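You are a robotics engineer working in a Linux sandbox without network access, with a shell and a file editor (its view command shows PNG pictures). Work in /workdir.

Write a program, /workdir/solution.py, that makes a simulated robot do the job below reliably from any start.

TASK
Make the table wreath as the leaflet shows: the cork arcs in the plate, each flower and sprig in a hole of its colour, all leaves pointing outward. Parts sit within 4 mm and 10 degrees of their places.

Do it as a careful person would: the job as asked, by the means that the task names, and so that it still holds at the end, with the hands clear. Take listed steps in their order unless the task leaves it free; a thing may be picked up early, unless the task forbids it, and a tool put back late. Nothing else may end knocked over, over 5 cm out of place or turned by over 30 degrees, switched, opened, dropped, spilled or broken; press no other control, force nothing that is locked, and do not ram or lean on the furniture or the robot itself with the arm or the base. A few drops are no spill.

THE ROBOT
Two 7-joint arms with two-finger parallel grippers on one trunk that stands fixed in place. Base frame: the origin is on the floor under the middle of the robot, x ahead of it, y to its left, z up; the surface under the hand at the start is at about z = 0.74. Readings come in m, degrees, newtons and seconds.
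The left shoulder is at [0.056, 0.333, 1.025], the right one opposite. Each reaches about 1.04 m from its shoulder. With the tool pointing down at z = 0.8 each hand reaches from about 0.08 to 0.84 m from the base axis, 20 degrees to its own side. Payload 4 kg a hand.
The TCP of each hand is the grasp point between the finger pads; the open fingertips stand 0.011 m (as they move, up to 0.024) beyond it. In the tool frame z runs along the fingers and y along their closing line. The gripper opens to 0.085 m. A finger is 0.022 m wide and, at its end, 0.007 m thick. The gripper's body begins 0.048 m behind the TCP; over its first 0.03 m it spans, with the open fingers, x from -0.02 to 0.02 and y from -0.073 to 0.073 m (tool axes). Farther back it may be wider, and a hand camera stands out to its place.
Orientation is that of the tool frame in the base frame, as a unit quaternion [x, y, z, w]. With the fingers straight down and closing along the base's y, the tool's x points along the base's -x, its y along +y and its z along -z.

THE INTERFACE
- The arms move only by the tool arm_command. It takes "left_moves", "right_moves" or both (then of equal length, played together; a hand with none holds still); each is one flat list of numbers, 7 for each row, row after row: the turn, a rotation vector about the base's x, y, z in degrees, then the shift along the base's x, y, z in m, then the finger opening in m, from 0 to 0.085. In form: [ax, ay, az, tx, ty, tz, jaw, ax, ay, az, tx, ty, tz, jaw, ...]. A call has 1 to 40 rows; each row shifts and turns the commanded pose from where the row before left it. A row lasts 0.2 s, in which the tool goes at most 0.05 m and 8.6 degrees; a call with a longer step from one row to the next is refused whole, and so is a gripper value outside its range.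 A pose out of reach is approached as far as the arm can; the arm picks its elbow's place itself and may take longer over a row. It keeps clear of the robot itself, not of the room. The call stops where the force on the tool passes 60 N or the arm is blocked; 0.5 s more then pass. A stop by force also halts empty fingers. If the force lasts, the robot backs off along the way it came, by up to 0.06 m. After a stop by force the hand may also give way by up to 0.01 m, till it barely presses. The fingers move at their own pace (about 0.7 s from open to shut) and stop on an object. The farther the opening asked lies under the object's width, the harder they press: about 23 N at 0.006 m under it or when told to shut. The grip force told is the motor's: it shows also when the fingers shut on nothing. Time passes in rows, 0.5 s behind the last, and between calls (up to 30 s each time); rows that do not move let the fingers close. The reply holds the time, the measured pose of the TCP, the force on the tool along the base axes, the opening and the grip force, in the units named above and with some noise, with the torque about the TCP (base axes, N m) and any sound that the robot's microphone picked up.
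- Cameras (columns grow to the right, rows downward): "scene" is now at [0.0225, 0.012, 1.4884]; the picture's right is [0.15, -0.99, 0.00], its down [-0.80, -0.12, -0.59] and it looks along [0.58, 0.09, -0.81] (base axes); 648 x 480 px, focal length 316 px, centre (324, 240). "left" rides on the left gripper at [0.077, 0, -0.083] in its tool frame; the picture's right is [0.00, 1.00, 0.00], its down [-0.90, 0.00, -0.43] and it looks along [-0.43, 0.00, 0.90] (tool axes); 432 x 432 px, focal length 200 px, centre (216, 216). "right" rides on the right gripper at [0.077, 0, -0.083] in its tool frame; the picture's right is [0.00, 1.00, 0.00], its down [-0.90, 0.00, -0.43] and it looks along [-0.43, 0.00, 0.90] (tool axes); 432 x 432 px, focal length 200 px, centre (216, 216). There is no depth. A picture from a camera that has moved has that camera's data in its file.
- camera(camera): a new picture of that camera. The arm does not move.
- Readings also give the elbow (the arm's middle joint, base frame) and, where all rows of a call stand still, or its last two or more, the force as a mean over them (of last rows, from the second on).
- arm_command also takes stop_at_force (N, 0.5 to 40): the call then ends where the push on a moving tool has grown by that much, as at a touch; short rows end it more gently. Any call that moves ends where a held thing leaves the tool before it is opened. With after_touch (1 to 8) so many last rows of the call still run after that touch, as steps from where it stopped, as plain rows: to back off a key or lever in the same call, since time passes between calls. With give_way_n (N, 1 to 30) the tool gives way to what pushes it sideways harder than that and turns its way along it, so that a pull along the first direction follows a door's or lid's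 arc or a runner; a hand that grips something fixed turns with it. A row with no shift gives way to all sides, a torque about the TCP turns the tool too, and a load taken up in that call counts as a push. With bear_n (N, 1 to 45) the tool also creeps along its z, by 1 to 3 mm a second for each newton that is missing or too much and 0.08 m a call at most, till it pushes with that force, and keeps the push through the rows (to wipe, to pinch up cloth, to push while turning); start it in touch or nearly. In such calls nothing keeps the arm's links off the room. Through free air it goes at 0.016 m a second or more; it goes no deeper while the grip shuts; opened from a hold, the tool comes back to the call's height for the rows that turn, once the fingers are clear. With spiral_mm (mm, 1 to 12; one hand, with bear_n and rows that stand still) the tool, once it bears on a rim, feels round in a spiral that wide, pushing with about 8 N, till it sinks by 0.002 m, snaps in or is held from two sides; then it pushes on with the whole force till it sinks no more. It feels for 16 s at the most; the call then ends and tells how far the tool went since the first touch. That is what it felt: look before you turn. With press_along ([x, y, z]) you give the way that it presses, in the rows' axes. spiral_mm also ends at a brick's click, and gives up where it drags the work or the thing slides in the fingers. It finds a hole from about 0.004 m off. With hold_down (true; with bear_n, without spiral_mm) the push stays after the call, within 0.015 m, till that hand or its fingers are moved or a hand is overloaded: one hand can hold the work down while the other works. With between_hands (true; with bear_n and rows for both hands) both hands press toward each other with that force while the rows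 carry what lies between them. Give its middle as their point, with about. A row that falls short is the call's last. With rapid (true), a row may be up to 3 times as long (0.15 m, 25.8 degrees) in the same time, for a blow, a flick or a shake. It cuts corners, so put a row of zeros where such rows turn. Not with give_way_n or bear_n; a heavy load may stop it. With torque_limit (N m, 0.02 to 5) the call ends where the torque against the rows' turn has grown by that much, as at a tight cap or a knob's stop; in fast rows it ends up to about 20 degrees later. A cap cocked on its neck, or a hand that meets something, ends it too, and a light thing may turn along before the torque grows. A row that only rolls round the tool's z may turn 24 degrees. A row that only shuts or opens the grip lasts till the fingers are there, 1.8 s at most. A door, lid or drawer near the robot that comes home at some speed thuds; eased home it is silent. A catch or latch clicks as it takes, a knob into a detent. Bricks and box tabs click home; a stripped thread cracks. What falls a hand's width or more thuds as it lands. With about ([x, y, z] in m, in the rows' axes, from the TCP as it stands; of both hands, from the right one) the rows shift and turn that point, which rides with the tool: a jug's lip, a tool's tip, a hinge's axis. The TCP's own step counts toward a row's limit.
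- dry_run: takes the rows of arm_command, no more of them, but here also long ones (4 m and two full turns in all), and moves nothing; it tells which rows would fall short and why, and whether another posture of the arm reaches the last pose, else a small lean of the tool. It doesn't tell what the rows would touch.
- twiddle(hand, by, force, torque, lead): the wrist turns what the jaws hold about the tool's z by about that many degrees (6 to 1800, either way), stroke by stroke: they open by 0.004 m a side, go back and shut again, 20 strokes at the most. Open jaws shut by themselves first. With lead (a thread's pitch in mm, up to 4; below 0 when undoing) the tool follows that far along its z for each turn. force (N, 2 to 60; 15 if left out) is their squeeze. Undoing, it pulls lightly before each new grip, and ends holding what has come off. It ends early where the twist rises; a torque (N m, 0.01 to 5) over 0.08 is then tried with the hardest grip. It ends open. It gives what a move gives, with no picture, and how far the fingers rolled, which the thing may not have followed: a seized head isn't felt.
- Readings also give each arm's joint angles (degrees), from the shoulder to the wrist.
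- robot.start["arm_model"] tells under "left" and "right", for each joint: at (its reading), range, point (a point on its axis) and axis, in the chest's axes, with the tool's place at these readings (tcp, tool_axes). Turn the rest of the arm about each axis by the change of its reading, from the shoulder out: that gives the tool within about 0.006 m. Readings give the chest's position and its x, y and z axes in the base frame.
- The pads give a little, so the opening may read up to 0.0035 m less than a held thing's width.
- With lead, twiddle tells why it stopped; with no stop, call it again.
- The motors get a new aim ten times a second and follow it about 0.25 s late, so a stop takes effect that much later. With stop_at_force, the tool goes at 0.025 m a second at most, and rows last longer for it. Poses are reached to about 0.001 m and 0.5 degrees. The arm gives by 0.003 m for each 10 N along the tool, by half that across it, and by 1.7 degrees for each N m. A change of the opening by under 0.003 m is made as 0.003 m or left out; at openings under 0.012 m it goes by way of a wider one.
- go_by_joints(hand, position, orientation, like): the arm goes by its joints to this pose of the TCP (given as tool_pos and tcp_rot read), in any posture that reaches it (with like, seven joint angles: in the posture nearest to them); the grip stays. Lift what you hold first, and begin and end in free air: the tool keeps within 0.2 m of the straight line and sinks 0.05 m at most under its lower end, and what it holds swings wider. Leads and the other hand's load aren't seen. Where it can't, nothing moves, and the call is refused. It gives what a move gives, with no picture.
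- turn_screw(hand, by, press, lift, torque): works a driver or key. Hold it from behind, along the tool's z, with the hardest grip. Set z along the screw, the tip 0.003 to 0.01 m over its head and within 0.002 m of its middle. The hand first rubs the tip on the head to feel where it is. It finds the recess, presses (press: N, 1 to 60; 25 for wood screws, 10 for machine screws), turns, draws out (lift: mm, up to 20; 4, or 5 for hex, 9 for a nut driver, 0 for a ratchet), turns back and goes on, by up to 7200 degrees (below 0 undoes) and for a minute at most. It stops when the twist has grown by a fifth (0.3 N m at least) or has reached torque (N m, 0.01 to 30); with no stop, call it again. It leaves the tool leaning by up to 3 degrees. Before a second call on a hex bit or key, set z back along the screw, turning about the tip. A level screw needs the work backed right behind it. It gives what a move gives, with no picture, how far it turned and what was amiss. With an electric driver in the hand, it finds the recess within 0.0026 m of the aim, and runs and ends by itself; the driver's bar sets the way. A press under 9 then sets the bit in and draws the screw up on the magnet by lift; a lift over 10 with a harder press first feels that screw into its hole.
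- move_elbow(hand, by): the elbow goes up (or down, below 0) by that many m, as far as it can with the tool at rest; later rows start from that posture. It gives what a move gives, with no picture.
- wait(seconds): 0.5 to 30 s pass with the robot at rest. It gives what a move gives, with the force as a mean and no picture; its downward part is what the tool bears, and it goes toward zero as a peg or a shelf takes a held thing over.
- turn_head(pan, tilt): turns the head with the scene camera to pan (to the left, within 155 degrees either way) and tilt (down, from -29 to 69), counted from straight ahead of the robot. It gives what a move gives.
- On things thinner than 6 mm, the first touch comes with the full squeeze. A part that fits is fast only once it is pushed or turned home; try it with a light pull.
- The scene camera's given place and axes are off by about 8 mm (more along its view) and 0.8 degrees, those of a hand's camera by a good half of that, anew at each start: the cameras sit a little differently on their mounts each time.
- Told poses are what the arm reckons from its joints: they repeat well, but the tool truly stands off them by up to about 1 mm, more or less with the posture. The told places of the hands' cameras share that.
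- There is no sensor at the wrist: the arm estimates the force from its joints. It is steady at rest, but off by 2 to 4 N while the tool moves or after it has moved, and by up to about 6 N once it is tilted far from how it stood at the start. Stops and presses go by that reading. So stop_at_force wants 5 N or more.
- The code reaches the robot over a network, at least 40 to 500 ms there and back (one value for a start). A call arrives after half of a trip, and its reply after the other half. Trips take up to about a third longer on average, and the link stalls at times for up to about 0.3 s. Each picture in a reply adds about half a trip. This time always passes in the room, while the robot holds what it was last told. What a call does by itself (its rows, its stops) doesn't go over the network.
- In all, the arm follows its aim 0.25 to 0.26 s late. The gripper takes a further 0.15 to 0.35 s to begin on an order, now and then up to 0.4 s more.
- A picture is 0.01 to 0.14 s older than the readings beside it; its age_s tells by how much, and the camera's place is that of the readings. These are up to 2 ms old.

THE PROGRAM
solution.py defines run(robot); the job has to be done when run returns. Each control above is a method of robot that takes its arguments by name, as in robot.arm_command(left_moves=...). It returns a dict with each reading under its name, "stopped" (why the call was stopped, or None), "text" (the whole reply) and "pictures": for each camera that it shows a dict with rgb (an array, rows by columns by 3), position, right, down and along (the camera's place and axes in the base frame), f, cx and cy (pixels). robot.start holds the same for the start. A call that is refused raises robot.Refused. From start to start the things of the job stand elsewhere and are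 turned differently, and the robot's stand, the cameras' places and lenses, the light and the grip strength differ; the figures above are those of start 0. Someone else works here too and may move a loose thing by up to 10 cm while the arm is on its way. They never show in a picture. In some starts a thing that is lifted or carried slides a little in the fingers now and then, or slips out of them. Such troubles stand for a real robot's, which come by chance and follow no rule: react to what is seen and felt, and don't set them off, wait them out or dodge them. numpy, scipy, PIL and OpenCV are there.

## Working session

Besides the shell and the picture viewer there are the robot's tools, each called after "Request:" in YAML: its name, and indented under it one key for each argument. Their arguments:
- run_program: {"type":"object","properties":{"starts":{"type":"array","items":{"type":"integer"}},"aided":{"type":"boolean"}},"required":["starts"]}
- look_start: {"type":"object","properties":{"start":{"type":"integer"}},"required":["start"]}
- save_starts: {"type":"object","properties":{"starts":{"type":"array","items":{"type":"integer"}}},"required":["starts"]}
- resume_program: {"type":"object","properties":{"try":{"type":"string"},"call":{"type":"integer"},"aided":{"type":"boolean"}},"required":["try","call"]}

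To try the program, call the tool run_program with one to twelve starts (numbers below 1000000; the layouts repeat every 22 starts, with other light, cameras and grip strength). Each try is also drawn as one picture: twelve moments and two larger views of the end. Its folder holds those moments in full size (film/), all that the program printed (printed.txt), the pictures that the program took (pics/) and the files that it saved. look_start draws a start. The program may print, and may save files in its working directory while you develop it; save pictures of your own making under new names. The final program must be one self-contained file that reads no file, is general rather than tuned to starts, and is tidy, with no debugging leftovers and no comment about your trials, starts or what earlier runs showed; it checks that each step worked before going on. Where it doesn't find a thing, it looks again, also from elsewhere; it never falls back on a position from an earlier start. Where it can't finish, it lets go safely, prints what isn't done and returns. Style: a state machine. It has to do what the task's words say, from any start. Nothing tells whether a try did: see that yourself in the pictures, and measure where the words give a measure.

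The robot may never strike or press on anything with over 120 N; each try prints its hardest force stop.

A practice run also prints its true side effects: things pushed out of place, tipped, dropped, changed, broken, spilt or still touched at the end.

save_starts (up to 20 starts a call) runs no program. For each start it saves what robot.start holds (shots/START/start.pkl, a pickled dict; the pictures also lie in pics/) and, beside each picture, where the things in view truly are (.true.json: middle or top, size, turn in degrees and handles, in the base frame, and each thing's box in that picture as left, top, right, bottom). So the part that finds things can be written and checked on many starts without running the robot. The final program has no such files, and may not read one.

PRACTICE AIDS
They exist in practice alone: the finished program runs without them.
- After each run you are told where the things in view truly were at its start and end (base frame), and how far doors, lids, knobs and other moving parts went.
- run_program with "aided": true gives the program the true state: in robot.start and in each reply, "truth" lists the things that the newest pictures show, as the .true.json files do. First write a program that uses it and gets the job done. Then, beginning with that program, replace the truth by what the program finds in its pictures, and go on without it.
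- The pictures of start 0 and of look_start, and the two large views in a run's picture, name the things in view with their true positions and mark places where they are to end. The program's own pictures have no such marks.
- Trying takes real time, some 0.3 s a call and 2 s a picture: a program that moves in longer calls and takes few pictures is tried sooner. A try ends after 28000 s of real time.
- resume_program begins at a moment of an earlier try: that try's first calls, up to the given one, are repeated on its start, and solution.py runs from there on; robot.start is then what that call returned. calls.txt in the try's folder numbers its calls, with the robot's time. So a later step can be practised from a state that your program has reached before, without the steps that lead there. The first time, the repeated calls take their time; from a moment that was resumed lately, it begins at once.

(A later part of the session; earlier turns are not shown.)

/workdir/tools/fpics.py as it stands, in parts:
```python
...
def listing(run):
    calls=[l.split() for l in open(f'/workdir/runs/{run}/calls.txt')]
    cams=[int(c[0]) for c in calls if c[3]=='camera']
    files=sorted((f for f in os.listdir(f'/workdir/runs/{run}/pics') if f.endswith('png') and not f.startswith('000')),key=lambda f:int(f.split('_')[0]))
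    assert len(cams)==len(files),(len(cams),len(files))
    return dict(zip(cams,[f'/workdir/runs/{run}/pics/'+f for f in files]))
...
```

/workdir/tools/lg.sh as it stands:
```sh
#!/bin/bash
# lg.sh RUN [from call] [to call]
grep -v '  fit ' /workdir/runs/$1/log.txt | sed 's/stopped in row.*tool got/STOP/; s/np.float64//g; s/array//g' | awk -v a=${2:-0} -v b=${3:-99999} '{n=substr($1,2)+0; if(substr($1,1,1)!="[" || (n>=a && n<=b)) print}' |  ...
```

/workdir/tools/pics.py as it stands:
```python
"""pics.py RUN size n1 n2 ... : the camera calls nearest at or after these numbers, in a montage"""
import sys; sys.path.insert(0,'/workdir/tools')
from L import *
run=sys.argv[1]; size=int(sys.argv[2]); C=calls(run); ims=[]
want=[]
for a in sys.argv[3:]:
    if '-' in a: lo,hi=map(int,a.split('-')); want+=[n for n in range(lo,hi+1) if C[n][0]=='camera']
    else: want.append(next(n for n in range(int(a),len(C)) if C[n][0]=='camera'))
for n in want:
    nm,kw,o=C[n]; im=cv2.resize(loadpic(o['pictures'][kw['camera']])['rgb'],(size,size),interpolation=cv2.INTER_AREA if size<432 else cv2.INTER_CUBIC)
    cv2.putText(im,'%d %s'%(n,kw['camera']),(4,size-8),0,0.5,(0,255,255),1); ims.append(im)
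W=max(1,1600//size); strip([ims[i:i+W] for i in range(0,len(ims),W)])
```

```bash
cd /workdir && W=150 tools/lg.sh 042_start228 848 895; echo; W=150 tools/lg.sh 042_start231 398 420; echo;  W=150 tools/lg.sh 042_start229 60 80; python3 tools/score.py 042 2>&1 | tail -12
```

```text
[848 t2153 r2539]   shift [ 0 -1] 0.66 0.65
[848 t2153 r2539]   over 17.0 STOP slide 0.7 lateral [ -0.2   0.2 -17. ] [-1.1  0.8  0. ]
[854 t2160 r2550]   shift [ 0 -1] 0.69 0.68
[854 t2160 r2550]   over 16.9 STOP slide 0.7 lateral [  0.2   0.3 -16.9] [ 0.4 -1.3  0. ]
[858 t2165 r2559]   shift [ 0 -1] 0.69 0.64
[858 t2165 r2559]   over 16.9 STOP slide 0.7 lateral [ -0.4  -0.1 -16.9] [0.4 1.3 0. ]
[865 t2173 r2571]   shift [ 0 -1] 0.7 0.62
[865 t2173 r2571]   over 17.0 STOP slide 0.7 lateral [  0.5   0.2 -17. ] [-1.1 -0.8  0. ]
[866 t2174 r2574] plant: the buttercup did not go into its hole
[867 t2176 r2576] inspect
[876 t2213 r2626]   yaws [-30, 75, 0]
[877 t2213 r2629]   aside 0.14
[877 t2213 r2629]   held  tip [-0.   0.2 -0. ] [0.73 0.01] [0.   0.   0.02 0.  ] mid [ 0.4  0.1 11.1] moved [-0.2  0.1 -2.6] [-6.1 -3.9  2.5]
[877 t2213 r2629] plant
[880 t2222 r2642]   shift [0 0] 0.93 0.93
[880 t2222 r2642]   rings (3, 3) 2 0 None []
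[882 t2224 r2645]   rings (3, 3) 2 0 None []

[400 t1026 r1155]   yaws [-180, 90, 0]
[401 t1026 r1158]   aside -0.41
[401 t1026 r1158]   held  tip [ 0.1 -0.4 -0.1] [0.41 0.11] [0.05 0.22 0.03 0.1 ] mid [-0.1  0.1 17.4] moved [-0.3  0.1  0.9] [0.2 0.7 0.4]
[401 t1026 r1159] plant
[404 t1035 r1166]   shift [-4  0] 0.74 0.4
[404 t1035 r1166] plant: the sprig has slid in the fingers
[404 t1035 r1166] inspect
[412 t1065 r1189]   yaws [-180, 90, 0]
[413 t1065 r1191]   aside -0.35
[413 t1065 r1191]   held  tip [ 0.1 -0.2  0. ] [0.39 0.11] [0.06 0.23 0.04 0.1 ] mid [-0.3  0.2 20.3] moved [-0.2  0.   2.9] [0.4 4.  0. ]
[413 t1065 r1191] plant
[416 t1074 r1197]   shift [0 0] 0.96 0.96
[416 t1074 r1197]   rings (0, 0) 7 4 [-0.4 -1.4] [ 0.  -0.7]

[64 t173 r228]   mount left [ 1.6  1.4 -0. ]  False
[71 t187 r239]   gripped arc 0.0 23.8 [-0.4 -0.2  0. ]
[73 t191 r242] fetch_arc: the fingers did not get round the arc
[73 t191 r242] survey
Traceback (most recent call last):
  File "/workdir/tools/score.py", line 4, in <module>
    c=calls(run); cams=[o['truth'] for n,kw,o in c if n=='camera' and o.get('truth')][-6:]
  File "/workdir/tools/L.py", line 19, in calls
    d=glob.glob(f'/workdir/runs/{run}')[0]; out=Calls(); out.refused={}
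      ~~~~~~~~~~~~~~~~~~~~~~~~~~~~~~~~~^^^
IndexError: list index out of range
```

```bash
cd /workdir && W=150 tools/lg.sh 042_start228 815 848;  W=150 tools/lg.sh 042_start228 880 935; python3 tools/pics.py 042_start228 400 832-866 880 882
```

```text
[819 t2094 r2484]   shift [1 0] 0.61 0.33
[819 t2094 r2484]   rings (3, 3) 2 0 None []
[821 t2096 r2486]   rings (3, 3) 2 0 None []
[837 t2141 r2521]   shift [ 0 -1] 0.67 0.66
[837 t2141 r2521]   over 17.5 STOP slide 0.7 lateral [ -0.5   0.5 -17.5] [0. 0. 0.]
[844 t2149 r2529]   shift [0 0] 0.68 0.68
[844 t2149 r2529]   over 17.1 STOP slide 0.0 lateral [  0.3   0.3 -17.1] [1.4 0.  0. ]
[848 t2153 r2539]   shift [ 0 -1] 0.66 0.65
[848 t2153 r2539]   over 17.0 STOP slide 0.7 lateral [ -0.2   0.2 -17. ] [-1.1  0.8  0. ]
[880 t2222 r2642]   shift [0 0] 0.93 0.93
[880 t2222 r2642]   rings (3, 3) 2 0 None []
[882 t2224 r2645]   rings (3, 3) 2 0 None []
[899 t2270 r2719]   shift [1 0] 0.82 0.65
[899 t2270 r2719]   over 1.0 None slide 0.7 lateral [-0.6  0.  -1. ] [0. 0. 0.]
[901 t2274 r2726] check_planted
[903 t2276 r2729]   examine (3, 3) buttercup [0.85 0.01] [-1.  -0.2  0.1] 0.0 0.0 
[903 t2276 r2729] fetch_part
[908 t2289 r2743]   pick left crown -15 1.2 access [0.3] 0 [0. 0. 0.] [-38.  28. -24. 119.  16.  58.  16.]
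[911 t2298 r2752]   part buttercup [0.2776 0.4328 0.7759] 8 [410.56   0.78   0.01] [-4.  -1.4  0.7] [-2.2  6.5 -0.3]
[918 t2310 r2764]   gripped crown 0.0356 11.3 [-0.2 -0.2  0.4]
[919 t2312 r2767] inspect
[923 t2327 r2779]   REFUSED go_by_joints it found no way there; nothing moved
[928 t2342 r2795]   yaws [-180, 90, 0]
[929 t2342 r2797]   aside -0.03
[929 t2342 r2797]   held  tip [ 0.  0. -0.] [0.61 0.02] [0.01 0.01 0.01 0.06] mid [ 1.7 -0.  12.6] moved [ 2.  -0.4 -1.1] [-1.9  8.9 -9.8]
[929 t2342 r2798] plant
[932 t2352 r2807]   shift [0 0] 0.83 0.83
[932 t2352 r2807]   rings (0, 3) 3 1 [-0.4  0.7] [-0.4  0.7]
```

View /workdir/tmp/a.png

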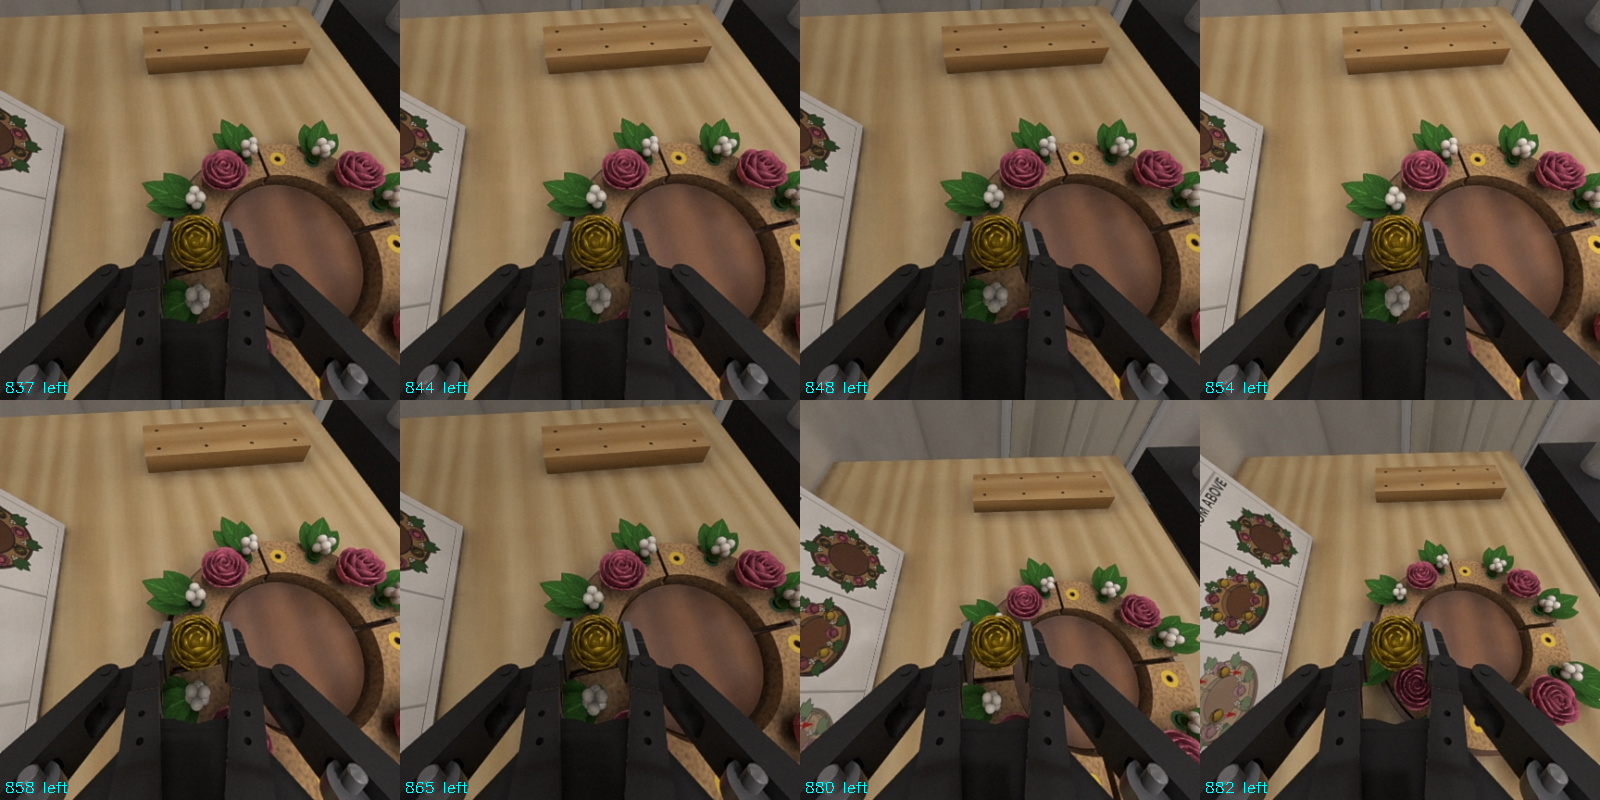

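```bash
cd /workdir && tools/build.sh && python3 tools/lint.py; grep -n -i "DEV\|start [0-9]\|debug\|trial\|truth\|open(" solution.py; awk 'length>120' solution.py | wc -l; cat src/a_head.py src/c_vision.py | grep -v '# DEV$'
```

```text
2485 solution.py
UNDEFINED top end
UNDEFINED top depth
UNDEFINED top radius
UNDEFINED top z
UNDEFINED top kind
2486 lines
0
"""Make the table wreath: cork arcs into the plate, then sprigs, roses and buttercups into their holes.

Lengths are in m and angles in degrees.  A pose is a 4 x 4 matrix.  A part's frame has its origin at the tip of the
stem, z up the stem and x along the leaf.
"""
import itertools
from collections import Counter, namedtuple

import cv2
import numpy as np
from scipy.optimize import least_squares
from scipy.spatial import cKDTree
from scipy.spatial.distance import cdist
from scipy.spatial.transform import Rotation

MM = 0.001
HANDS = ("left", "right")
OTHER = {"left": "right", "right": "left"}
SIDE = {"left": 1.0, "right": -1.0}
X, Y, Z = np.eye(3)
DOWN = np.diag([-1.0, 1.0, -1.0])
OPEN = 0.085
TABLE = 0.74


class Setback(Exception):
    """A step did not work out; the state machine decides how to go on."""


# ---------------------------------------------------------------- geometry

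def unit(v):
    v = np.asarray(v, float)
    return v / np.maximum(np.linalg.norm(v, axis=-1, keepdims=True), 1e-12)


def length(v):
    return np.linalg.norm(v, axis=-1)


def turn(axis, degrees):
    return Rotation.from_rotvec(unit(axis) * np.radians(degrees)).as_matrix()


def pose(place=(0, 0, 0), axes=np.eye(3)):
    T = np.eye(4)
    T[:3, :3], T[:3, 3] = axes, place
    return T


def inverse(T):
    return pose(-T[:3, :3].T @ T[:3, 3], T[:3, :3].T)


def apply(T, points):
    return np.asarray(points) @ T[:3, :3].T + T[:3, 3]


def shifted(T, by):
    return pose(T[:3, 3] + by, T[:3, :3])


def frame(z, y):
    """Axes with the given z, and y as near to the given one as can be."""
    z = unit(z)
    x = unit(np.cross(y, z))
    return np.stack([x, np.cross(z, x), z], axis=1)


def angle_between(a, b):
    return float(np.degrees(np.arccos(np.clip(unit(a) @ unit(b), -1, 1))))


def bearing(v):
    return float(np.degrees(np.arctan2(v[1], v[0])))


def heading(degrees):
    a = np.radians(degrees)
    return np.stack([np.cos(a), np.sin(a), np.zeros_like(a)], axis=-1)


def wrap(degrees, period=360.0):
    return (degrees + period / 2) % period - period / 2


def difference(A, B):
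    """The shift and the turn (a rotation vector in degrees) that take pose A to pose B."""
    return B[:3, 3] - A[:3, 3], np.degrees(Rotation.from_matrix(B[:3, :3] @ A[:3, :3].T).as_rotvec())

# ---------------------------------------------------------------- pictures

TABLE_TINT = np.array([1.217, 1.0, 0.684])
PLAIN_GAINS = np.array([1.03, 1.0, 0.96])  # for a camera without a colour cast


def colour_scores(rgb):
    """For each colour of the job a picture that is positive where a pixel has that colour."""
    R, G, B = np.moveaxis(rgb, -1, 0)
    glare = np.clip(R - 235, 0, 20) / 20  # 1 where red is so bright that it is cut off
    return {
        "green": np.minimum(G - (0.84 + 0.0008 * G) * R - 1, 0.7 * (0.78 * G - B - 1.5)),
        "yellow": np.minimum.reduce([0.36 * G - B - 2, R - (1.08 - 0.12 * glare) * G, 1.55 * G - R, G - 36]),
        "pink": np.maximum(np.minimum(R - (1.45 - 0.3 * glare) * G - 5, 2 * (B - 0.90 * G - 1)),
                           np.minimum(R - 1.95 * G - 8, 2 * (B - 0.68 * G - 1))),
        "white": np.minimum.reduce([B - 0.80 * G, 1.17 * G - R, 0.3 * (G - 85)]),
        "plate": np.minimum.reduce([R - 1.32 * G, 0.88 * G - B, B - 0.36 * G, R - 25]),
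    }


class View:
    """A picture with the pose of its camera (x to the right, y down, z along the view)."""

    def __init__(self, camera, picture, gain):
        self.camera, self.f = camera, picture["f"]
        self.centre = np.array([picture["cx"], picture["cy"]]) - 0.5
        axes = Rotation.from_matrix(np.stack([picture["right"], picture["down"], picture["along"]], 1))
        self.pose = self.told = pose(picture["position"], axes.as_matrix())
        self.joints = None
        self.rgb = picture["rgb"].astype(np.float32) * np.float32(gain)
        self.blocked = np.zeros(self.rgb.shape[:2], np.uint8)
        self.scores = colour_scores(cv2.GaussianBlur(self.rgb, (0, 0), 0.6))

    @property
    def eye(self):
        return self.pose[:3, 3]

    def project(self, points):
        """Pixels and depths of points."""
        local = (np.asarray(points) - self.eye) @ self.pose[:3, :3]
        depth = np.maximum(local[..., 2], MM)
        return self.centre + self.f * local[..., :2] / depth[..., None], depth

    def on_level(self, pixels, z):
        """Where the rays through pixels meet the height z."""
        flat = (np.asarray(pixels, float) - self.centre) / self.f
        rays = np.concatenate([flat, np.ones_like(flat[..., :1])], -1) @ self.pose[:3, :3].T
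        return self.eye + rays * (z - self.eye[2]) / np.minimum(rays[..., 2:], -1e-3)

    def sample(self, image, points, outside=0.0):
        return sample(image, self.project(points)[0], outside)

    def sees(self, points):
        return self.sample(self.blocked, points, outside=1) == 0

    def block(self, points):
        """Marks the outline of these points as hidden."""
        pixels, depth = self.project(points)
        if depth.max() > 5 * MM:
            cv2.fillConvexPoly(self.blocked, cv2.convexHull(np.clip(pixels, -2e4, 2e4).astype(np.int32)), 1)

    def blank(self, balls):
        """Takes the colours of a thing out of the picture, and marks it as hidden."""
        ahead = balls[self.project(balls[:, :3])[1] > 0.02, :3]
        if len(ahead):
            outline = np.zeros_like(self.blocked)
            pixels = self.project(ahead[:, None] + 6 * MM * CORNERS)[0].reshape(-1, 2)
            cv2.fillConvexPoly(outline, cv2.convexHull(np.clip(pixels, -2e4, 2e4).astype(np.int32)), 1)
            self.blocked |= outline
            for score in self.scores.values():
                score[outline > 0] = -9


def sample(image, pixels, outside=0.0):
    """An image's values between its pixels."""
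    flat = np.clip(pixels, -1e4, 1e4).astype(np.float32).reshape(-1, 2)
    grid = np.concatenate([flat, np.zeros((256 - len(flat) % 256, 2), np.float32)]).reshape(-1, 256, 2)
    values = cv2.remap(image, grid, None, cv2.INTER_LINEAR, borderValue=(outside,) * 3)
    return values.reshape(-1, *image.shape[2:])[:len(flat)].reshape(pixels.shape[:-1] + image.shape[2:])


def level_grid(xs, ys, z):
    return np.stack(np.broadcast_arrays(np.asarray(xs)[:, None], np.asarray(ys)[None, :], z), -1)


def white_balance(view):
    """The gains that give the table its known tint, unless the table is too bright to show it."""
    top = level_grid(np.linspace(0.3, 0.7, 60), np.linspace(-0.35, 0.45, 120), TABLE).reshape(-1, 3)
    seen = view.sample(view.rgb, top[view.sees(top)]) + 1
    wood = seen[(seen[:, 1] > np.percentile(seen[:, 1], 35)) & (seen[:, 2] < 0.92 * seen[:, 0])]
    sound = wood[wood[:, 0] < 253]
    return TABLE_TINT / np.median(sound / sound[:, 1:2], 0) if len(sound) > 0.3 * len(wood) else PLAIN_GAINS


def find_edges(view, image, points, outward, reach, step):
    """How far outward from the points the image falls most steeply, and by how much it falls there."""
    offsets = np.arange(-reach, reach + step / 2, step)
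    along = points[:, None] + offsets[:, None] * outward[:, None]
    profile = view.sample(image, along)
    fall = cv2.GaussianBlur(profile[:, :-4] - profile[:, 4:], (5, 1), 0)
    rows, peak = np.arange(len(points)), fall[:, 1:-1].argmax(1) + 1
    before, top, after = (fall[rows, peak + k] for k in (-1, 0, 1))
    between = np.clip(0.5 * (after - before) / np.maximum(2 * top - before - after, 1e-6), -1, 1)
    return offsets[peak + 2] + step * between, top * view.sees(along).all(1)


def fit_circle(offsets, outward, usable, slack, stiffness=0.5):
    """The shift and growth of a circle that explain its edge offsets, and the edges that agree."""
    design = np.column_stack([outward[:, :2], np.ones(len(outward))])
    weight = usable.astype(float)
    for scale in (4, 3, 2, 1.5, 1, 1):
        normal = design.T * weight @ design + np.diag([0.05, 0.05, stiffness])
        fit = np.linalg.solve(normal, design.T @ (weight * offsets))
        miss = np.abs(offsets - design @ fit)
        weight = usable / (1 + (miss / (scale * slack)) ** 2) ** 2
    return np.append(fit[:2], 0), fit[2], usable & (miss < 1.5 * slack)


RING_RADIUS = {"green": 7.9 * MM, "pink": 8.55 * MM, "yellow": 8.3 * MM}
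RING_CONTRAST = {"green": (-1.0, 0.8, 0.0), "pink": (0.3, -1.0, 0.9), "yellow": (0.0, 0.8, -1.0)}


def measure_ring(view, colour, guess, axes=np.eye(3)):
    """The middle of the coloured ring round a hole along the z of `axes`, or None where it does not show well."""
    image = view.rgb @ np.float32(RING_CONTRAST[colour])
    spokes, middle = heading(np.arange(0, 360, 7.5)), np.array(guess, float)
    outward = spokes @ axes.T
    pixel = length(middle - view.eye) / view.f
    for reach in (5 * MM, 3 * MM, 2.5 * MM):
        offsets, fall = find_edges(view, image, middle + RING_RADIUS[colour] * outward, outward,
                                   reach + pixel, 0.35 * pixel)
        shift, growth, good = fit_circle(offsets, spokes, fall > max(5.0, 0.3 * np.median(fall)), 0.4 * pixel)
        middle += axes @ shift
    round_enough = good.mean() > 0.55 and length(spokes[good].mean(0)) < 0.5
    return middle if round_enough and abs(growth) < 0.7 * MM + 0.3 * pixel else None
```

```bash
cd /workdir && cp solution.py tmp/final_043.py && rm -rf tmp/src_043 && cp -r src tmp/src_043
```

```text
(no output)
```

Request:
run_program:
  starts: [300,301,302,303,304,305]

```text
start 300: the program ran to its end; ended at 1929 s after 852 calls; force stops 0; side effects: none; picture: runs/043_start300/film.png
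truly, at the start (base frame, m): wreath plate middle [0.516, -0.036, 0.748], turned 2.0 degrees; cork arc middle [0.455, 0.148, 0.752], turned -2.0 degrees; cork arc middle [0.744, 0.12, 0.752], turned -78.0 degrees; cork arc middle [0.45, -0.217, 0.752], turned 179.0 degrees; cork arc middle [0.649, -0.216, 0.752], turned 179.0 degrees; paper rose middle [0.403, 0.433, 0.765], turned 128.0 degrees; paper buttercup middle [0.578, 0.199, 0.765], turned 120.0 degrees; paper buttercup middle [0.441, 0.23, 0.765], turned 78.0 degrees; paper rose middle [0.866, 0.296, 0.765], turned 64.0 degrees; paper buttercup middle [0.386, 0.349, 0.765], turned -55.0 degrees; paper rose middle [0.624, 0.431, 0.765], turned -133.0 degrees; paper rose middle [0.502, 0.44, 0.765], turned 121.0 degrees; paper buttercup middle [0.763, 0.386, 0.765], turned -68.0 degrees; leaf sprig middle [0.485, -0.282, 0.761], turned 174.0 degrees; leaf sprig middle [0.474, -0.443, 0.761], turned -172.0 degrees; leaf sprig middle [0.551, -0.31, 0.768], turned 93.0 degrees
truly, at the end (base frame, m): wreath plate middle [0.517, -0.036, 0.748], turned 2.0 degrees; cork arc middle [0.576, 0.026, 0.76], turned -44.0 degrees; cork arc middle [0.455, 0.021, 0.76], turned 47.0 degrees; cork arc middle [0.459, -0.099, 0.76], turned 137.0 degrees; cork arc middle [0.58, -0.095, 0.76], turned -133.0 degrees; paper rose middle [0.573, -0.113, 0.778], turned -24.0 degrees; paper buttercup middle [0.534, 0.057, 0.778], turned 143.0 degrees; paper buttercup middle [0.424, -0.022, 0.778], turned 46.0 degrees; paper rose middle [0.441, -0.092, 0.778], turned -8.0 degrees; paper buttercup middle [0.502, -0.13, 0.778], turned -78.0 degrees; paper rose middle [0.463, 0.04, 0.778], turned 86.0 degrees; paper rose middle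 [0.594, 0.018, 0.778], turned 119.0 degrees; paper buttercup middle [0.611, -0.051, 0.778], turned 173.0 degrees; leaf sprig middle [0.489, 0.083, 0.775], turned 104.0 degrees; leaf sprig middle [0.398, -0.067, 0.775], turned -162.0 degrees; leaf sprig middle [0.547, -0.157, 0.775], turned -76.0 degrees
The wreath is made.

start 301: the program ran to its end; ended at 2416 s after 1026 calls; force stops 0; side effects: wr bud on the floor; picture: runs/043_start301/film.png
truly, at the start (base frame, m): wreath plate middle [0.459, -0.018, 0.748], turned -89.0 degrees; cork arc middle [0.371, 0.169, 0.752], turned 1.0 degrees; cork arc middle [0.561, 0.188, 0.752], turned -159.0 degrees; cork arc middle [0.386, -0.23, 0.752], turned 4.0 degrees; cork arc middle [0.568, -0.205, 0.752], turned 175.0 degrees; paper rose middle [0.354, 0.443, 0.765], turned -102.0 degrees; paper buttercup middle [0.298, 0.256, 0.765], turned -44.0 degrees; paper buttercup middle [0.434, 0.455, 0.765], turned 155.0 degrees; paper rose middle [0.282, 0.342, 0.765], turned 120.0 degrees; paper buttercup middle [0.512, 0.423, 0.765], turned 135.0 degrees; paper rose middle [0.72, 0.363, 0.765], turned -17.0 degrees; paper rose middle [0.43, 0.391, 0.765], turned -70.0 degrees; paper buttercup middle [0.796, 0.244, 0.765], turned 32.0 degrees; leaf sprig middle [0.501, -0.505, 0.761], turned 13.0 degrees; leaf sprig middle [0.338, -0.443, 0.761], turned 165.0 degrees; leaf sprig middle [0.432, -0.326, 0.768], turned 90.0 degrees
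truly, at the end (base frame, m): wreath plate middle [0.458, -0.018, 0.748], turned -89.0 degrees; cork arc middle [0.516, 0.044, 0.76], turned -44.0 degrees; cork arc middle [0.396, 0.042, 0.76], turned 46.0 degrees; cork arc middle [0.398, -0.079, 0.76], turned 136.0 degrees; cork arc middle [0.519, -0.076, 0.76], turned -133.0 degrees; paper rose middle [0.38, -0.072, 0.778], turned -133.0 degrees; paper buttercup middle [0.55, -0.033, 0.778], turned 37.0 degrees; paper rose middle [0.511, -0.095, 0.778], turned 81.0 degrees; paper buttercup middle [0.365, 0.0, 0.778], turned 93.0 degrees; paper rose middle [0.404, 0.06, 0.778], turned -175.0 degrees; paper rose middle [0.534, 0.037, 0.778], turned -66.0 degrees; paper buttercup middle [0.474, 0.075, 0.778], turned -85.0 degrees; leaf sprig middle [0.337, -0.045, 0.775], turned -164.0 degrees; leaf sprig middle [0.524, 0.087, 0.775], turned 58.0 degrees; leaf sprig middle [0.39, -0.122, 0.775], turned -124.0 degrees; leaf sprig middle [0.578, 0.01, 0.775], turned 13.0 degrees
fetch_part: the fingers did not get round the crown
fetch_part: the buttercup is not where it was
fetch_part: no loose buttercup is known
fetch_part: no loose buttercup is known
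fetch_part: no loose buttercup is known
fetch_part: no loose buttercup is known
fetch_part: no loose buttercup is known
fetch_part: no loose buttercup is known
Not done: 1 buttercup(s) not in place

start 302: the program ran to its end; ended at 2227 s after 959 calls; force stops 0; side effects: none; picture: runs/043_start302/film.png
truly, at the start (base frame, m): wreath plate middle [0.477, -0.077, 0.748], turned -81.0 degrees; cork arc middle [0.475, 0.12, 0.752], turned 0.0 degrees; cork arc middle [0.711, -0.073, 0.752], turned -62.0 degrees; cork arc middle [0.464, -0.279, 0.752], turned -179.0 degrees; cork arc middle [0.665, -0.276, 0.752], turned 177.0 degrees; paper rose middle [0.396, 0.252, 0.765], turned -114.0 degrees; paper buttercup middle [0.519, 0.187, 0.765], turned -109.0 degrees; paper buttercup middle [0.743, 0.105, 0.765], turned -135.0 degrees; paper rose middle [0.44, 0.371, 0.765], turned 80.0 degrees; paper buttercup middle [0.665, 0.396, 0.765], turned 51.0 degrees; paper rose middle [0.522, 0.384, 0.765], turned 85.0 degrees; paper rose middle [0.765, 0.393, 0.765], turned -13.0 degrees; paper buttercup middle [0.826, 0.241, 0.765], turned -69.0 degrees; leaf sprig middle [0.403, -0.366, 0.76], turned 129.0 degrees; leaf sprig middle [0.434, -0.515, 0.761], turned -122.0 degrees; leaf sprig middle [0.532, -0.376, 0.768], turned 90.0 degrees
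truly, at the end (base frame, m): wreath plate middle [0.477, -0.077, 0.748], turned -81.0 degrees; cork arc middle [0.528, -0.008, 0.76], turned -36.0 degrees; cork arc middle [0.408, -0.026, 0.76], turned 54.0 degrees; cork arc middle [0.547, -0.126, 0.76], turned -126.0 degrees; cork arc middle [0.428, -0.146, 0.76], turned 144.0 degrees; paper rose middle [0.548, -0.013, 0.778], turned -109.0 degrees; paper buttercup middle [0.482, 0.018, 0.778], turned 0.0 degrees; paper buttercup middle [0.383, -0.072, 0.778], turned -176.0 degrees; paper rose middle [0.413, -0.007, 0.778], turned -44.0 degrees; paper buttercup middle [0.475, -0.17, 0.778], turned -24.0 degrees; paper rose middle [0.542, -0.145, 0.778], turned -142.0 degrees; paper rose middle [0.409, -0.14, 0.778], turned -64.0 degrees; paper buttercup middle [0.572, -0.079, 0.778], turned -125.0 degrees; leaf sprig middle [0.53, 0.035, 0.775], turned 66.0 degrees; leaf sprig middle [0.363, -0.12, 0.775], turned -159.0 degrees; leaf sprig middle [0.522, -0.191, 0.775], turned -67.0 degrees
fetch_part: the rose does not lie as it seemed to
fetch_part: the rose is not where it was
plant: the rose did not go into its hole
The wreath is made.

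start 303: the program ran to its end; ended at 2432 s after 924 calls; force stops 0; side effects: none; picture: runs/043_start303/film.png
truly, at the start (base frame, m): wreath plate middle [0.623, -0.083, 0.748], turned -89.0 degrees; cork arc middle [0.511, 0.103, 0.752], turned 5.0 degrees; cork arc middle [0.735, 0.125, 0.752], turned -7.0 degrees; cork arc middle [0.437, -0.192, 0.752], turned -86.0 degrees; cork arc middle [0.806, -0.252, 0.752], turned 95.0 degrees; paper rose middle [0.428, 0.306, 0.765], turned -61.0 degrees; paper buttercup middle [0.696, 0.377, 0.765], turned -168.0 degrees; paper buttercup middle [0.858, 0.229, 0.765], turned 140.0 degrees; paper rose middle [0.58, 0.383, 0.765], turned -157.0 degrees; paper buttercup middle [0.533, 0.162, 0.765], turned 111.0 degrees; paper rose middle [0.844, 0.317, 0.765], turned 139.0 degrees; paper rose middle [0.463, 0.383, 0.765], turned 148.0 degrees; paper buttercup middle [0.608, 0.185, 0.765], turned 6.0 degrees; leaf sprig middle [0.472, -0.346, 0.756], turned 80.0 degrees; leaf sprig middle [0.433, -0.521, 0.761], turned -78.0 degrees; leaf sprig middle [0.548, -0.294, 0.761], turned -34.0 degrees
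truly, at the end (base frame, m): wreath plate middle [0.622, -0.083, 0.748], turned -89.0 degrees; cork arc middle [0.56, -0.024, 0.76], turned 47.0 degrees; cork arc middle [0.681, -0.021, 0.76], turned -44.0 degrees; cork arc middle [0.683, -0.141, 0.76], turned -133.0 degrees; cork arc middle [0.562, -0.144, 0.76], turned 136.0 degrees; paper rose middle [0.676, -0.16, 0.778], turned -28.0 degrees; paper buttercup middle [0.604, -0.176, 0.778], turned 177.0 degrees; paper buttercup middle [0.528, -0.066, 0.778], turned 71.0 degrees; paper rose middle [0.567, -0.006, 0.778], turned 61.0 degrees; paper buttercup middle [0.714, -0.099, 0.778], turned -29.0 degrees; paper rose middle [0.699, -0.028, 0.778], turned 87.0 degrees; paper rose middle [0.543, -0.136, 0.778], turned -66.0 degrees; paper buttercup middle [0.639, 0.011, 0.778], turned 87.0 degrees; leaf sprig middle [0.649, -0.203, 0.775], turned -76.0 degrees; leaf sprig middle [0.725, -0.148, 0.775], turned -32.0 degrees; leaf sprig middle [0.516, -0.018, 0.775], turned 151.0 degrees
fetch_part: the rose does not lie as it seemed to
The wreath is made.

start 304: the program ran to its end; ended at 2086 s after 845 calls; force stops 0; side effects: none; picture: runs/043_start304/film.png
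truly, at the start (base frame, m): wreath plate middle [0.471, -0.027, 0.748], turned -179.0 degrees; cork arc middle [0.399, 0.173, 0.752], turned -1.0 degrees; cork arc middle [0.65, 0.16, 0.752], turned -1.0 degrees; cork arc middle [0.436, -0.212, 0.752], turned -175.0 degrees; cork arc middle [0.627, -0.212, 0.752], turned -176.0 degrees; paper rose middle [0.342, 0.376, 0.765], turned 4.0 degrees; paper buttercup middle [0.754, 0.272, 0.765], turned -21.0 degrees; paper buttercup middle [0.507, 0.395, 0.765], turned 58.0 degrees; paper rose middle [0.427, 0.45, 0.765], turned -64.0 degrees; paper buttercup middle [0.714, 0.388, 0.765], turned 63.0 degrees; paper rose middle [0.594, 0.427, 0.765], turned 26.0 degrees; paper rose middle [0.626, 0.247, 0.765], turned 69.0 degrees; paper buttercup middle [0.347, 0.246, 0.765], turned 97.0 degrees; leaf sprig middle [0.764, -0.336, 0.761], turned 73.0 degrees; leaf sprig middle [0.372, -0.301, 0.761], turned 114.0 degrees; leaf sprig middle [0.487, -0.327, 0.768], turned 91.0 degrees
truly, at the end (base frame, m): wreath plate middle [0.471, -0.026, 0.748], turned -179.0 degrees; cork arc middle [0.531, 0.035, 0.76], turned -44.0 degrees; cork arc middle [0.409, 0.033, 0.76], turned 46.0 degrees; cork arc middle [0.531, -0.085, 0.76], turned -134.0 degrees; cork arc middle [0.41, -0.087, 0.76], turned 136.0 degrees; paper rose middle [0.417, 0.052, 0.778], turned -138.0 degrees; paper buttercup middle [0.489, 0.067, 0.778], turned -35.0 degrees; paper buttercup middle [0.378, -0.009, 0.778], turned 21.0 degrees; paper rose middle [0.523, -0.103, 0.778], turned 119.0 degrees; paper buttercup middle [0.452, -0.118, 0.778], turned 16.0 degrees; paper rose middle [0.392, -0.079, 0.778], turned -39.0 degrees; paper rose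 middle [0.549, 0.027, 0.778], turned 107.0 degrees; paper buttercup middle [0.562, -0.043, 0.778], turned 49.0 degrees; leaf sprig middle [0.539, 0.077, 0.775], turned 57.0 degrees; leaf sprig middle [0.496, -0.146, 0.775], turned -78.0 degrees; leaf sprig middle [0.403, -0.13, 0.775], turned -121.0 degrees
plant: the sprig has slid in the fingers
plant: the sprig has slid in the fingers
The wreath is made.

start 305: the program ran to its end; ended at 2136 s after 898 calls; force stops 0; side effects: none; picture: runs/043_start305/film.png
truly, at the start (base frame, m): wreath plate middle [0.475, 0.125, 0.748], turned -90.0 degrees; cork arc middle [0.418, 0.333, 0.752], turned 155.0 degrees; cork arc middle [0.654, 0.24, 0.752], turned -87.0 degrees; cork arc middle [0.377, -0.066, 0.752], turned 180.0 degrees; cork arc middle [0.579, -0.073, 0.752], turned -175.0 degrees; paper rose middle [0.726, 0.475, 0.765], turned -7.0 degrees; paper buttercup middle [0.584, 0.589, 0.765], turned 163.0 degrees; paper buttercup middle [0.278, 0.411, 0.765], turned 111.0 degrees; paper rose middle [0.282, 0.239, 0.765], turned -136.0 degrees; paper buttercup middle [0.709, 0.415, 0.765], turned 102.0 degrees; paper rose middle [0.321, 0.574, 0.765], turned 167.0 degrees; paper rose middle [0.694, 0.573, 0.765], turned 133.0 degrees; paper buttercup middle [0.479, 0.603, 0.765], turned -32.0 degrees; leaf sprig middle [0.3, 0.014, 0.761], turned 35.0 degrees; leaf sprig middle [0.34, -0.347, 0.761], turned -12.0 degrees; leaf sprig middle [0.432, -0.176, 0.768], turned 90.0 degrees
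truly, at the end (base frame, m): wreath plate middle [0.475, 0.125, 0.748], turned -90.0 degrees; cork arc middle [0.416, 0.064, 0.76], turned 135.0 degrees; cork arc middle [0.537, 0.185, 0.76], turned -46.0 degrees; cork arc middle [0.416, 0.185, 0.76], turned 45.0 degrees; cork arc middle [0.536, 0.065, 0.76], turned -135.0 degrees; paper rose middle [0.555, 0.177, 0.778], turned -113.0 degrees; paper buttercup middle [0.458, 0.032, 0.778], turned 106.0 degrees; paper buttercup middle [0.496, 0.217, 0.778], turned 96.0 degrees; paper rose middle [0.528, 0.047, 0.778], turned 153.0 degrees; paper buttercup middle [0.569, 0.107, 0.778], turned -23.0 degrees; paper rose middle [0.424, 0.204, 0.778], turned -32.0 degrees; paper rose middle [0.398, 0.072, 0.778], turned 23.0 degrees; paper buttercup middle [0.384, 0.143, 0.778], turned -71.0 degrees; leaf sprig middle [0.501, 0.004, 0.775], turned -78.0 degrees; leaf sprig middle [0.355, 0.099, 0.775], turned -165.0 degrees; leaf sprig middle [0.545, 0.227, 0.775], turned 57.0 degrees
fetch_arc: the fingers did not get round the arc
trying another way: no clear way for the right hand
trying another way: no clear way for the right hand
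The wreath is made.
```

```bash
cd /workdir; ls runs/043_start301 | head; head -c 600 runs/043_start301/calls.txt; echo; grep -n -i "stop\|heard\|thud" runs/043_start301/calls.txt | tail -20 | cut -c1-220; cat tools/fpics.py
```

```text
calls.txt
film
film.png
pics
printed.txt
solution.py
1 3.8 s go_by_joints
2 7.2 s go_by_joints
3 7.3 s camera
4 11.3 s go_by_joints
5 11.3 s camera
6 13.6 s go_by_joints
7 13.6 s camera
8 15.8 s go_by_joints
9 15.8 s camera
10 20.1 s go_by_joints
11 20.2 s camera
12 22.7 s go_by_joints
13 22.8 s camera
14 26.8 s go_by_joints
15 26.9 s camera
16 31.3 s go_by_joints
17 31.4 s camera
18 36.0 s go_by_joints
19 39.6 s go_by_joints
20 39.6 s camera
21 42.1 s go_by_joints
22 42.2 s camera
23 44.5 s go_by_joints
24 44.6 s camera
25 49.0 s go_by_joints
26 49.1 s camera
27 51.6 s go_by_joints
28 51.7 s camera
29 55.7 s go_by_joints
30 55.8 s camera
31 60.
"""fpics.py RUN size call1 a-b ... : pictures of camera calls of a run without recorder (by the run's calls.txt)"""
import sys, os, re, cv2, numpy as np, json
def listing(run):
    calls=[l.split() for l in open(f'/workdir/runs/{run}/calls.txt')]
    cams=[int(c[0]) for c in calls if c[3]=='camera']
    files=sorted((f for f in os.listdir(f'/workdir/runs/{run}/pics') if f.endswith('png') and not f.startswith('000')),key=lambda f:int(f.split('_')[0]))
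    assert len(cams)==len(files),(len(cams),len(files))
    return dict(zip(cams,[f'/workdir/runs/{run}/pics/'+f for f in files]))
if __name__=='__main__':
    run,size=sys.argv[1],int(sys.argv[2]); M=listing(run); want=[]
    for a in sys.argv[3:]:
        if '-' in a: lo,hi=map(int,a.split('-')); want+=[n for n in M if lo<=n<=hi]
        else: want.append(min(n for n in M if n>=int(a)))
    ims=[]
    for n in want:
        im=cv2.resize(cv2.imread(M[n]),(size,size),interpolation=cv2.INTER_AREA if size<432 else cv2.INTER_CUBIC)
        cv2.putText(im,'%d %s'%(n,os.path.basename(M[n])[:-4]),(4,size-8),0,0.5,(255,255,0),1); ims.append(im)
    W=min(len(ims),max(1,1600//size)); ims+=[np.zeros_like(ims[0])]*(-len(ims)%W)
    cv2.imwrite('/workdir/tmp/a.png',np.vstack([np.hstack(ims[i:i+W]) for i in range(0,len(ims),W)]))
```

```bash
cd /workdir && python3 - <<'E'
import sys,os; sys.path.insert(0,'tools')
from fpics import listing
M=listing('043_start301')
print([n for n,f in M.items() if 'scene' in f])
print(' '.join('%d%s'%(n,os.path.basename(f).split('_')[1][0]) for n,f in M.items() if 640<n<850))
E
```

```text
[3, 824, 855, 886, 917, 948, 979]
641r 642l 645l 648l 652l 654l 656l 659l 669r 671r 673r 674l 677l 682l 686l 688l 690l 695r 709l 712l 715l 728r 730r 733r 734l 737l 743l 747l 749l 751l 754l 764r 766r 768r 769l 772l 778l 782l 784l 786l 789l 798r 800r 802r 803l 806l 812l 816l 818l 820l 822l 824s 826l 828l 830l 832l 834l 836l 838l 841r 843r 845r 847r 849r
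```

View /workdir/runs/043_start301/film.png

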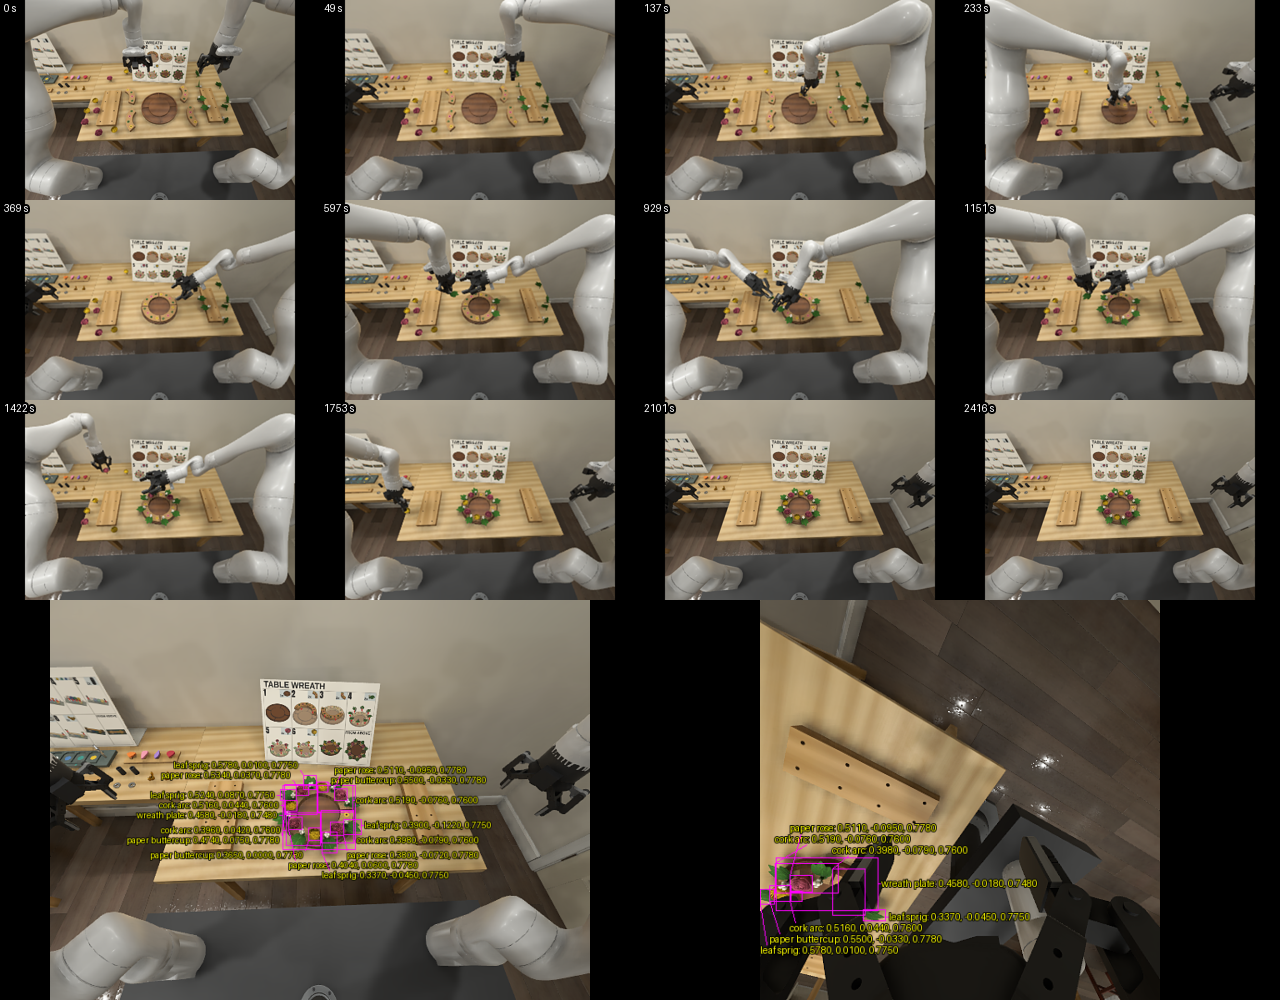

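```bash
cd /workdir && sed -n '700,826p' runs/043_start301/calls.txt | awk '{printf "%s:%s:%s ", $1,$2,substr($4,1,3)}'; python3 tools/fpics.py 043_start301 400 709 712 715 749 751 754 784 786 789 818 820 822
```

```text
700:1556.7:arm 701:1557.8:arm 702:1559.0:arm 703:1560.2:arm 704:1561.9:arm 705:1563.1:arm 706:1566.3:go_ 707:1569.3:go_ 708:1574.2:go_ 709:1574.3:cam 710:1579.2:go_ 711:1588.0:go_ 712:1588.1:cam 713:1592.3:arm 714:1605.1:go_ 715:1605.1:cam 716:1606.5:arm 717:1608.4:arm 718:1609.2:arm 719:1610.8:arm 720:1612.3:arm 721:1613.5:arm 722:1615.3:arm 723:1619.0:arm 724:1623.5:go_ 725:1632.5:arm 726:1635.9:arm 727:1638.7:go_ 728:1638.7:cam 729:1649.7:go_ 730:1649.8:cam 731:1653.1:go_ 732:1655.2:go_ 733:1655.3:cam 734:1655.4:cam 735:1661.6:go_ 736:1663.8:go_ 737:1663.8:cam 738:1665.0:arm 739:1665.7:arm 740:1666.5:arm 741:1667.3:arm 742:1671.0:arm 743:1671.1:cam 744:1672.8:arm 745:1674.0:arm 746:1675.8:arm 747:1675.8:cam 748:1679.1:go_ 749:1679.2:cam 750:1684.2:go_ 751:1684.2:cam 752:1690.6:arm 753:1692.9:go_ 754:1693.0:cam 755:1694.3:arm 756:1696.2:arm 757:1697.0:arm 758:1698.6:arm 759:1700.2:arm 760:1701.3:arm 761:1703.1:arm 762:1708.2:go_ 763:1716.3:go_ 764:1716.3:cam 765:1722.1:go_ 766:1722.2:cam 767:1727.5:go_ 768:1727.6:cam 769:1727.7:cam 770:1733.7:go_ 771:1737.7:go_ 772:1737.7:cam 773:1738.9:arm 774:1739.8:arm 775:1740.6:arm 776:1741.4:arm 777:1745.4:arm 778:1745.5:cam 779:1747.2:arm 780:1748.4:arm 781:1750.2:arm 782:1750.2:cam 783:1753.5:go_ 784:1753.6:cam 785:1758.3:go_ 786:1758.4:cam 787:1763.2:arm 788:1764.9:go_ 789:1765.1:cam 790:1766.5:arm 791:1768.7:arm 792:1769.7:arm 793:1771.2:arm 794:1772.8:arm 795:1774.6:arm 796:1779.9:go_ 797:1783.8:go_ 798:1783.8:cam 799:1789.6:go_ 800:1789.6:cam 801:1794.9:go_ 802:1795.0:cam 803:1795.2:cam 804:1800.8:go_ 805:1804.6:go_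 806:1804.7:cam 807:1805.8:arm 808:1806.6:arm 809:1807.4:arm 810:1808.2:arm 811:1812.0:arm 812:1812.0:cam 813:1813.8:arm 814:1815.1:arm 815:1816.9:arm 816:1816.9:cam 817:1820.8:go_ 818:1820.8:cam 819:1825.0:go_ 820:1825.1:cam 821:1833.7:go_ 822:1833.8:cam 823:1837.3:go_ 824:1837.4:cam 825:1842.3:go_ 826:1842.4:cam 
```

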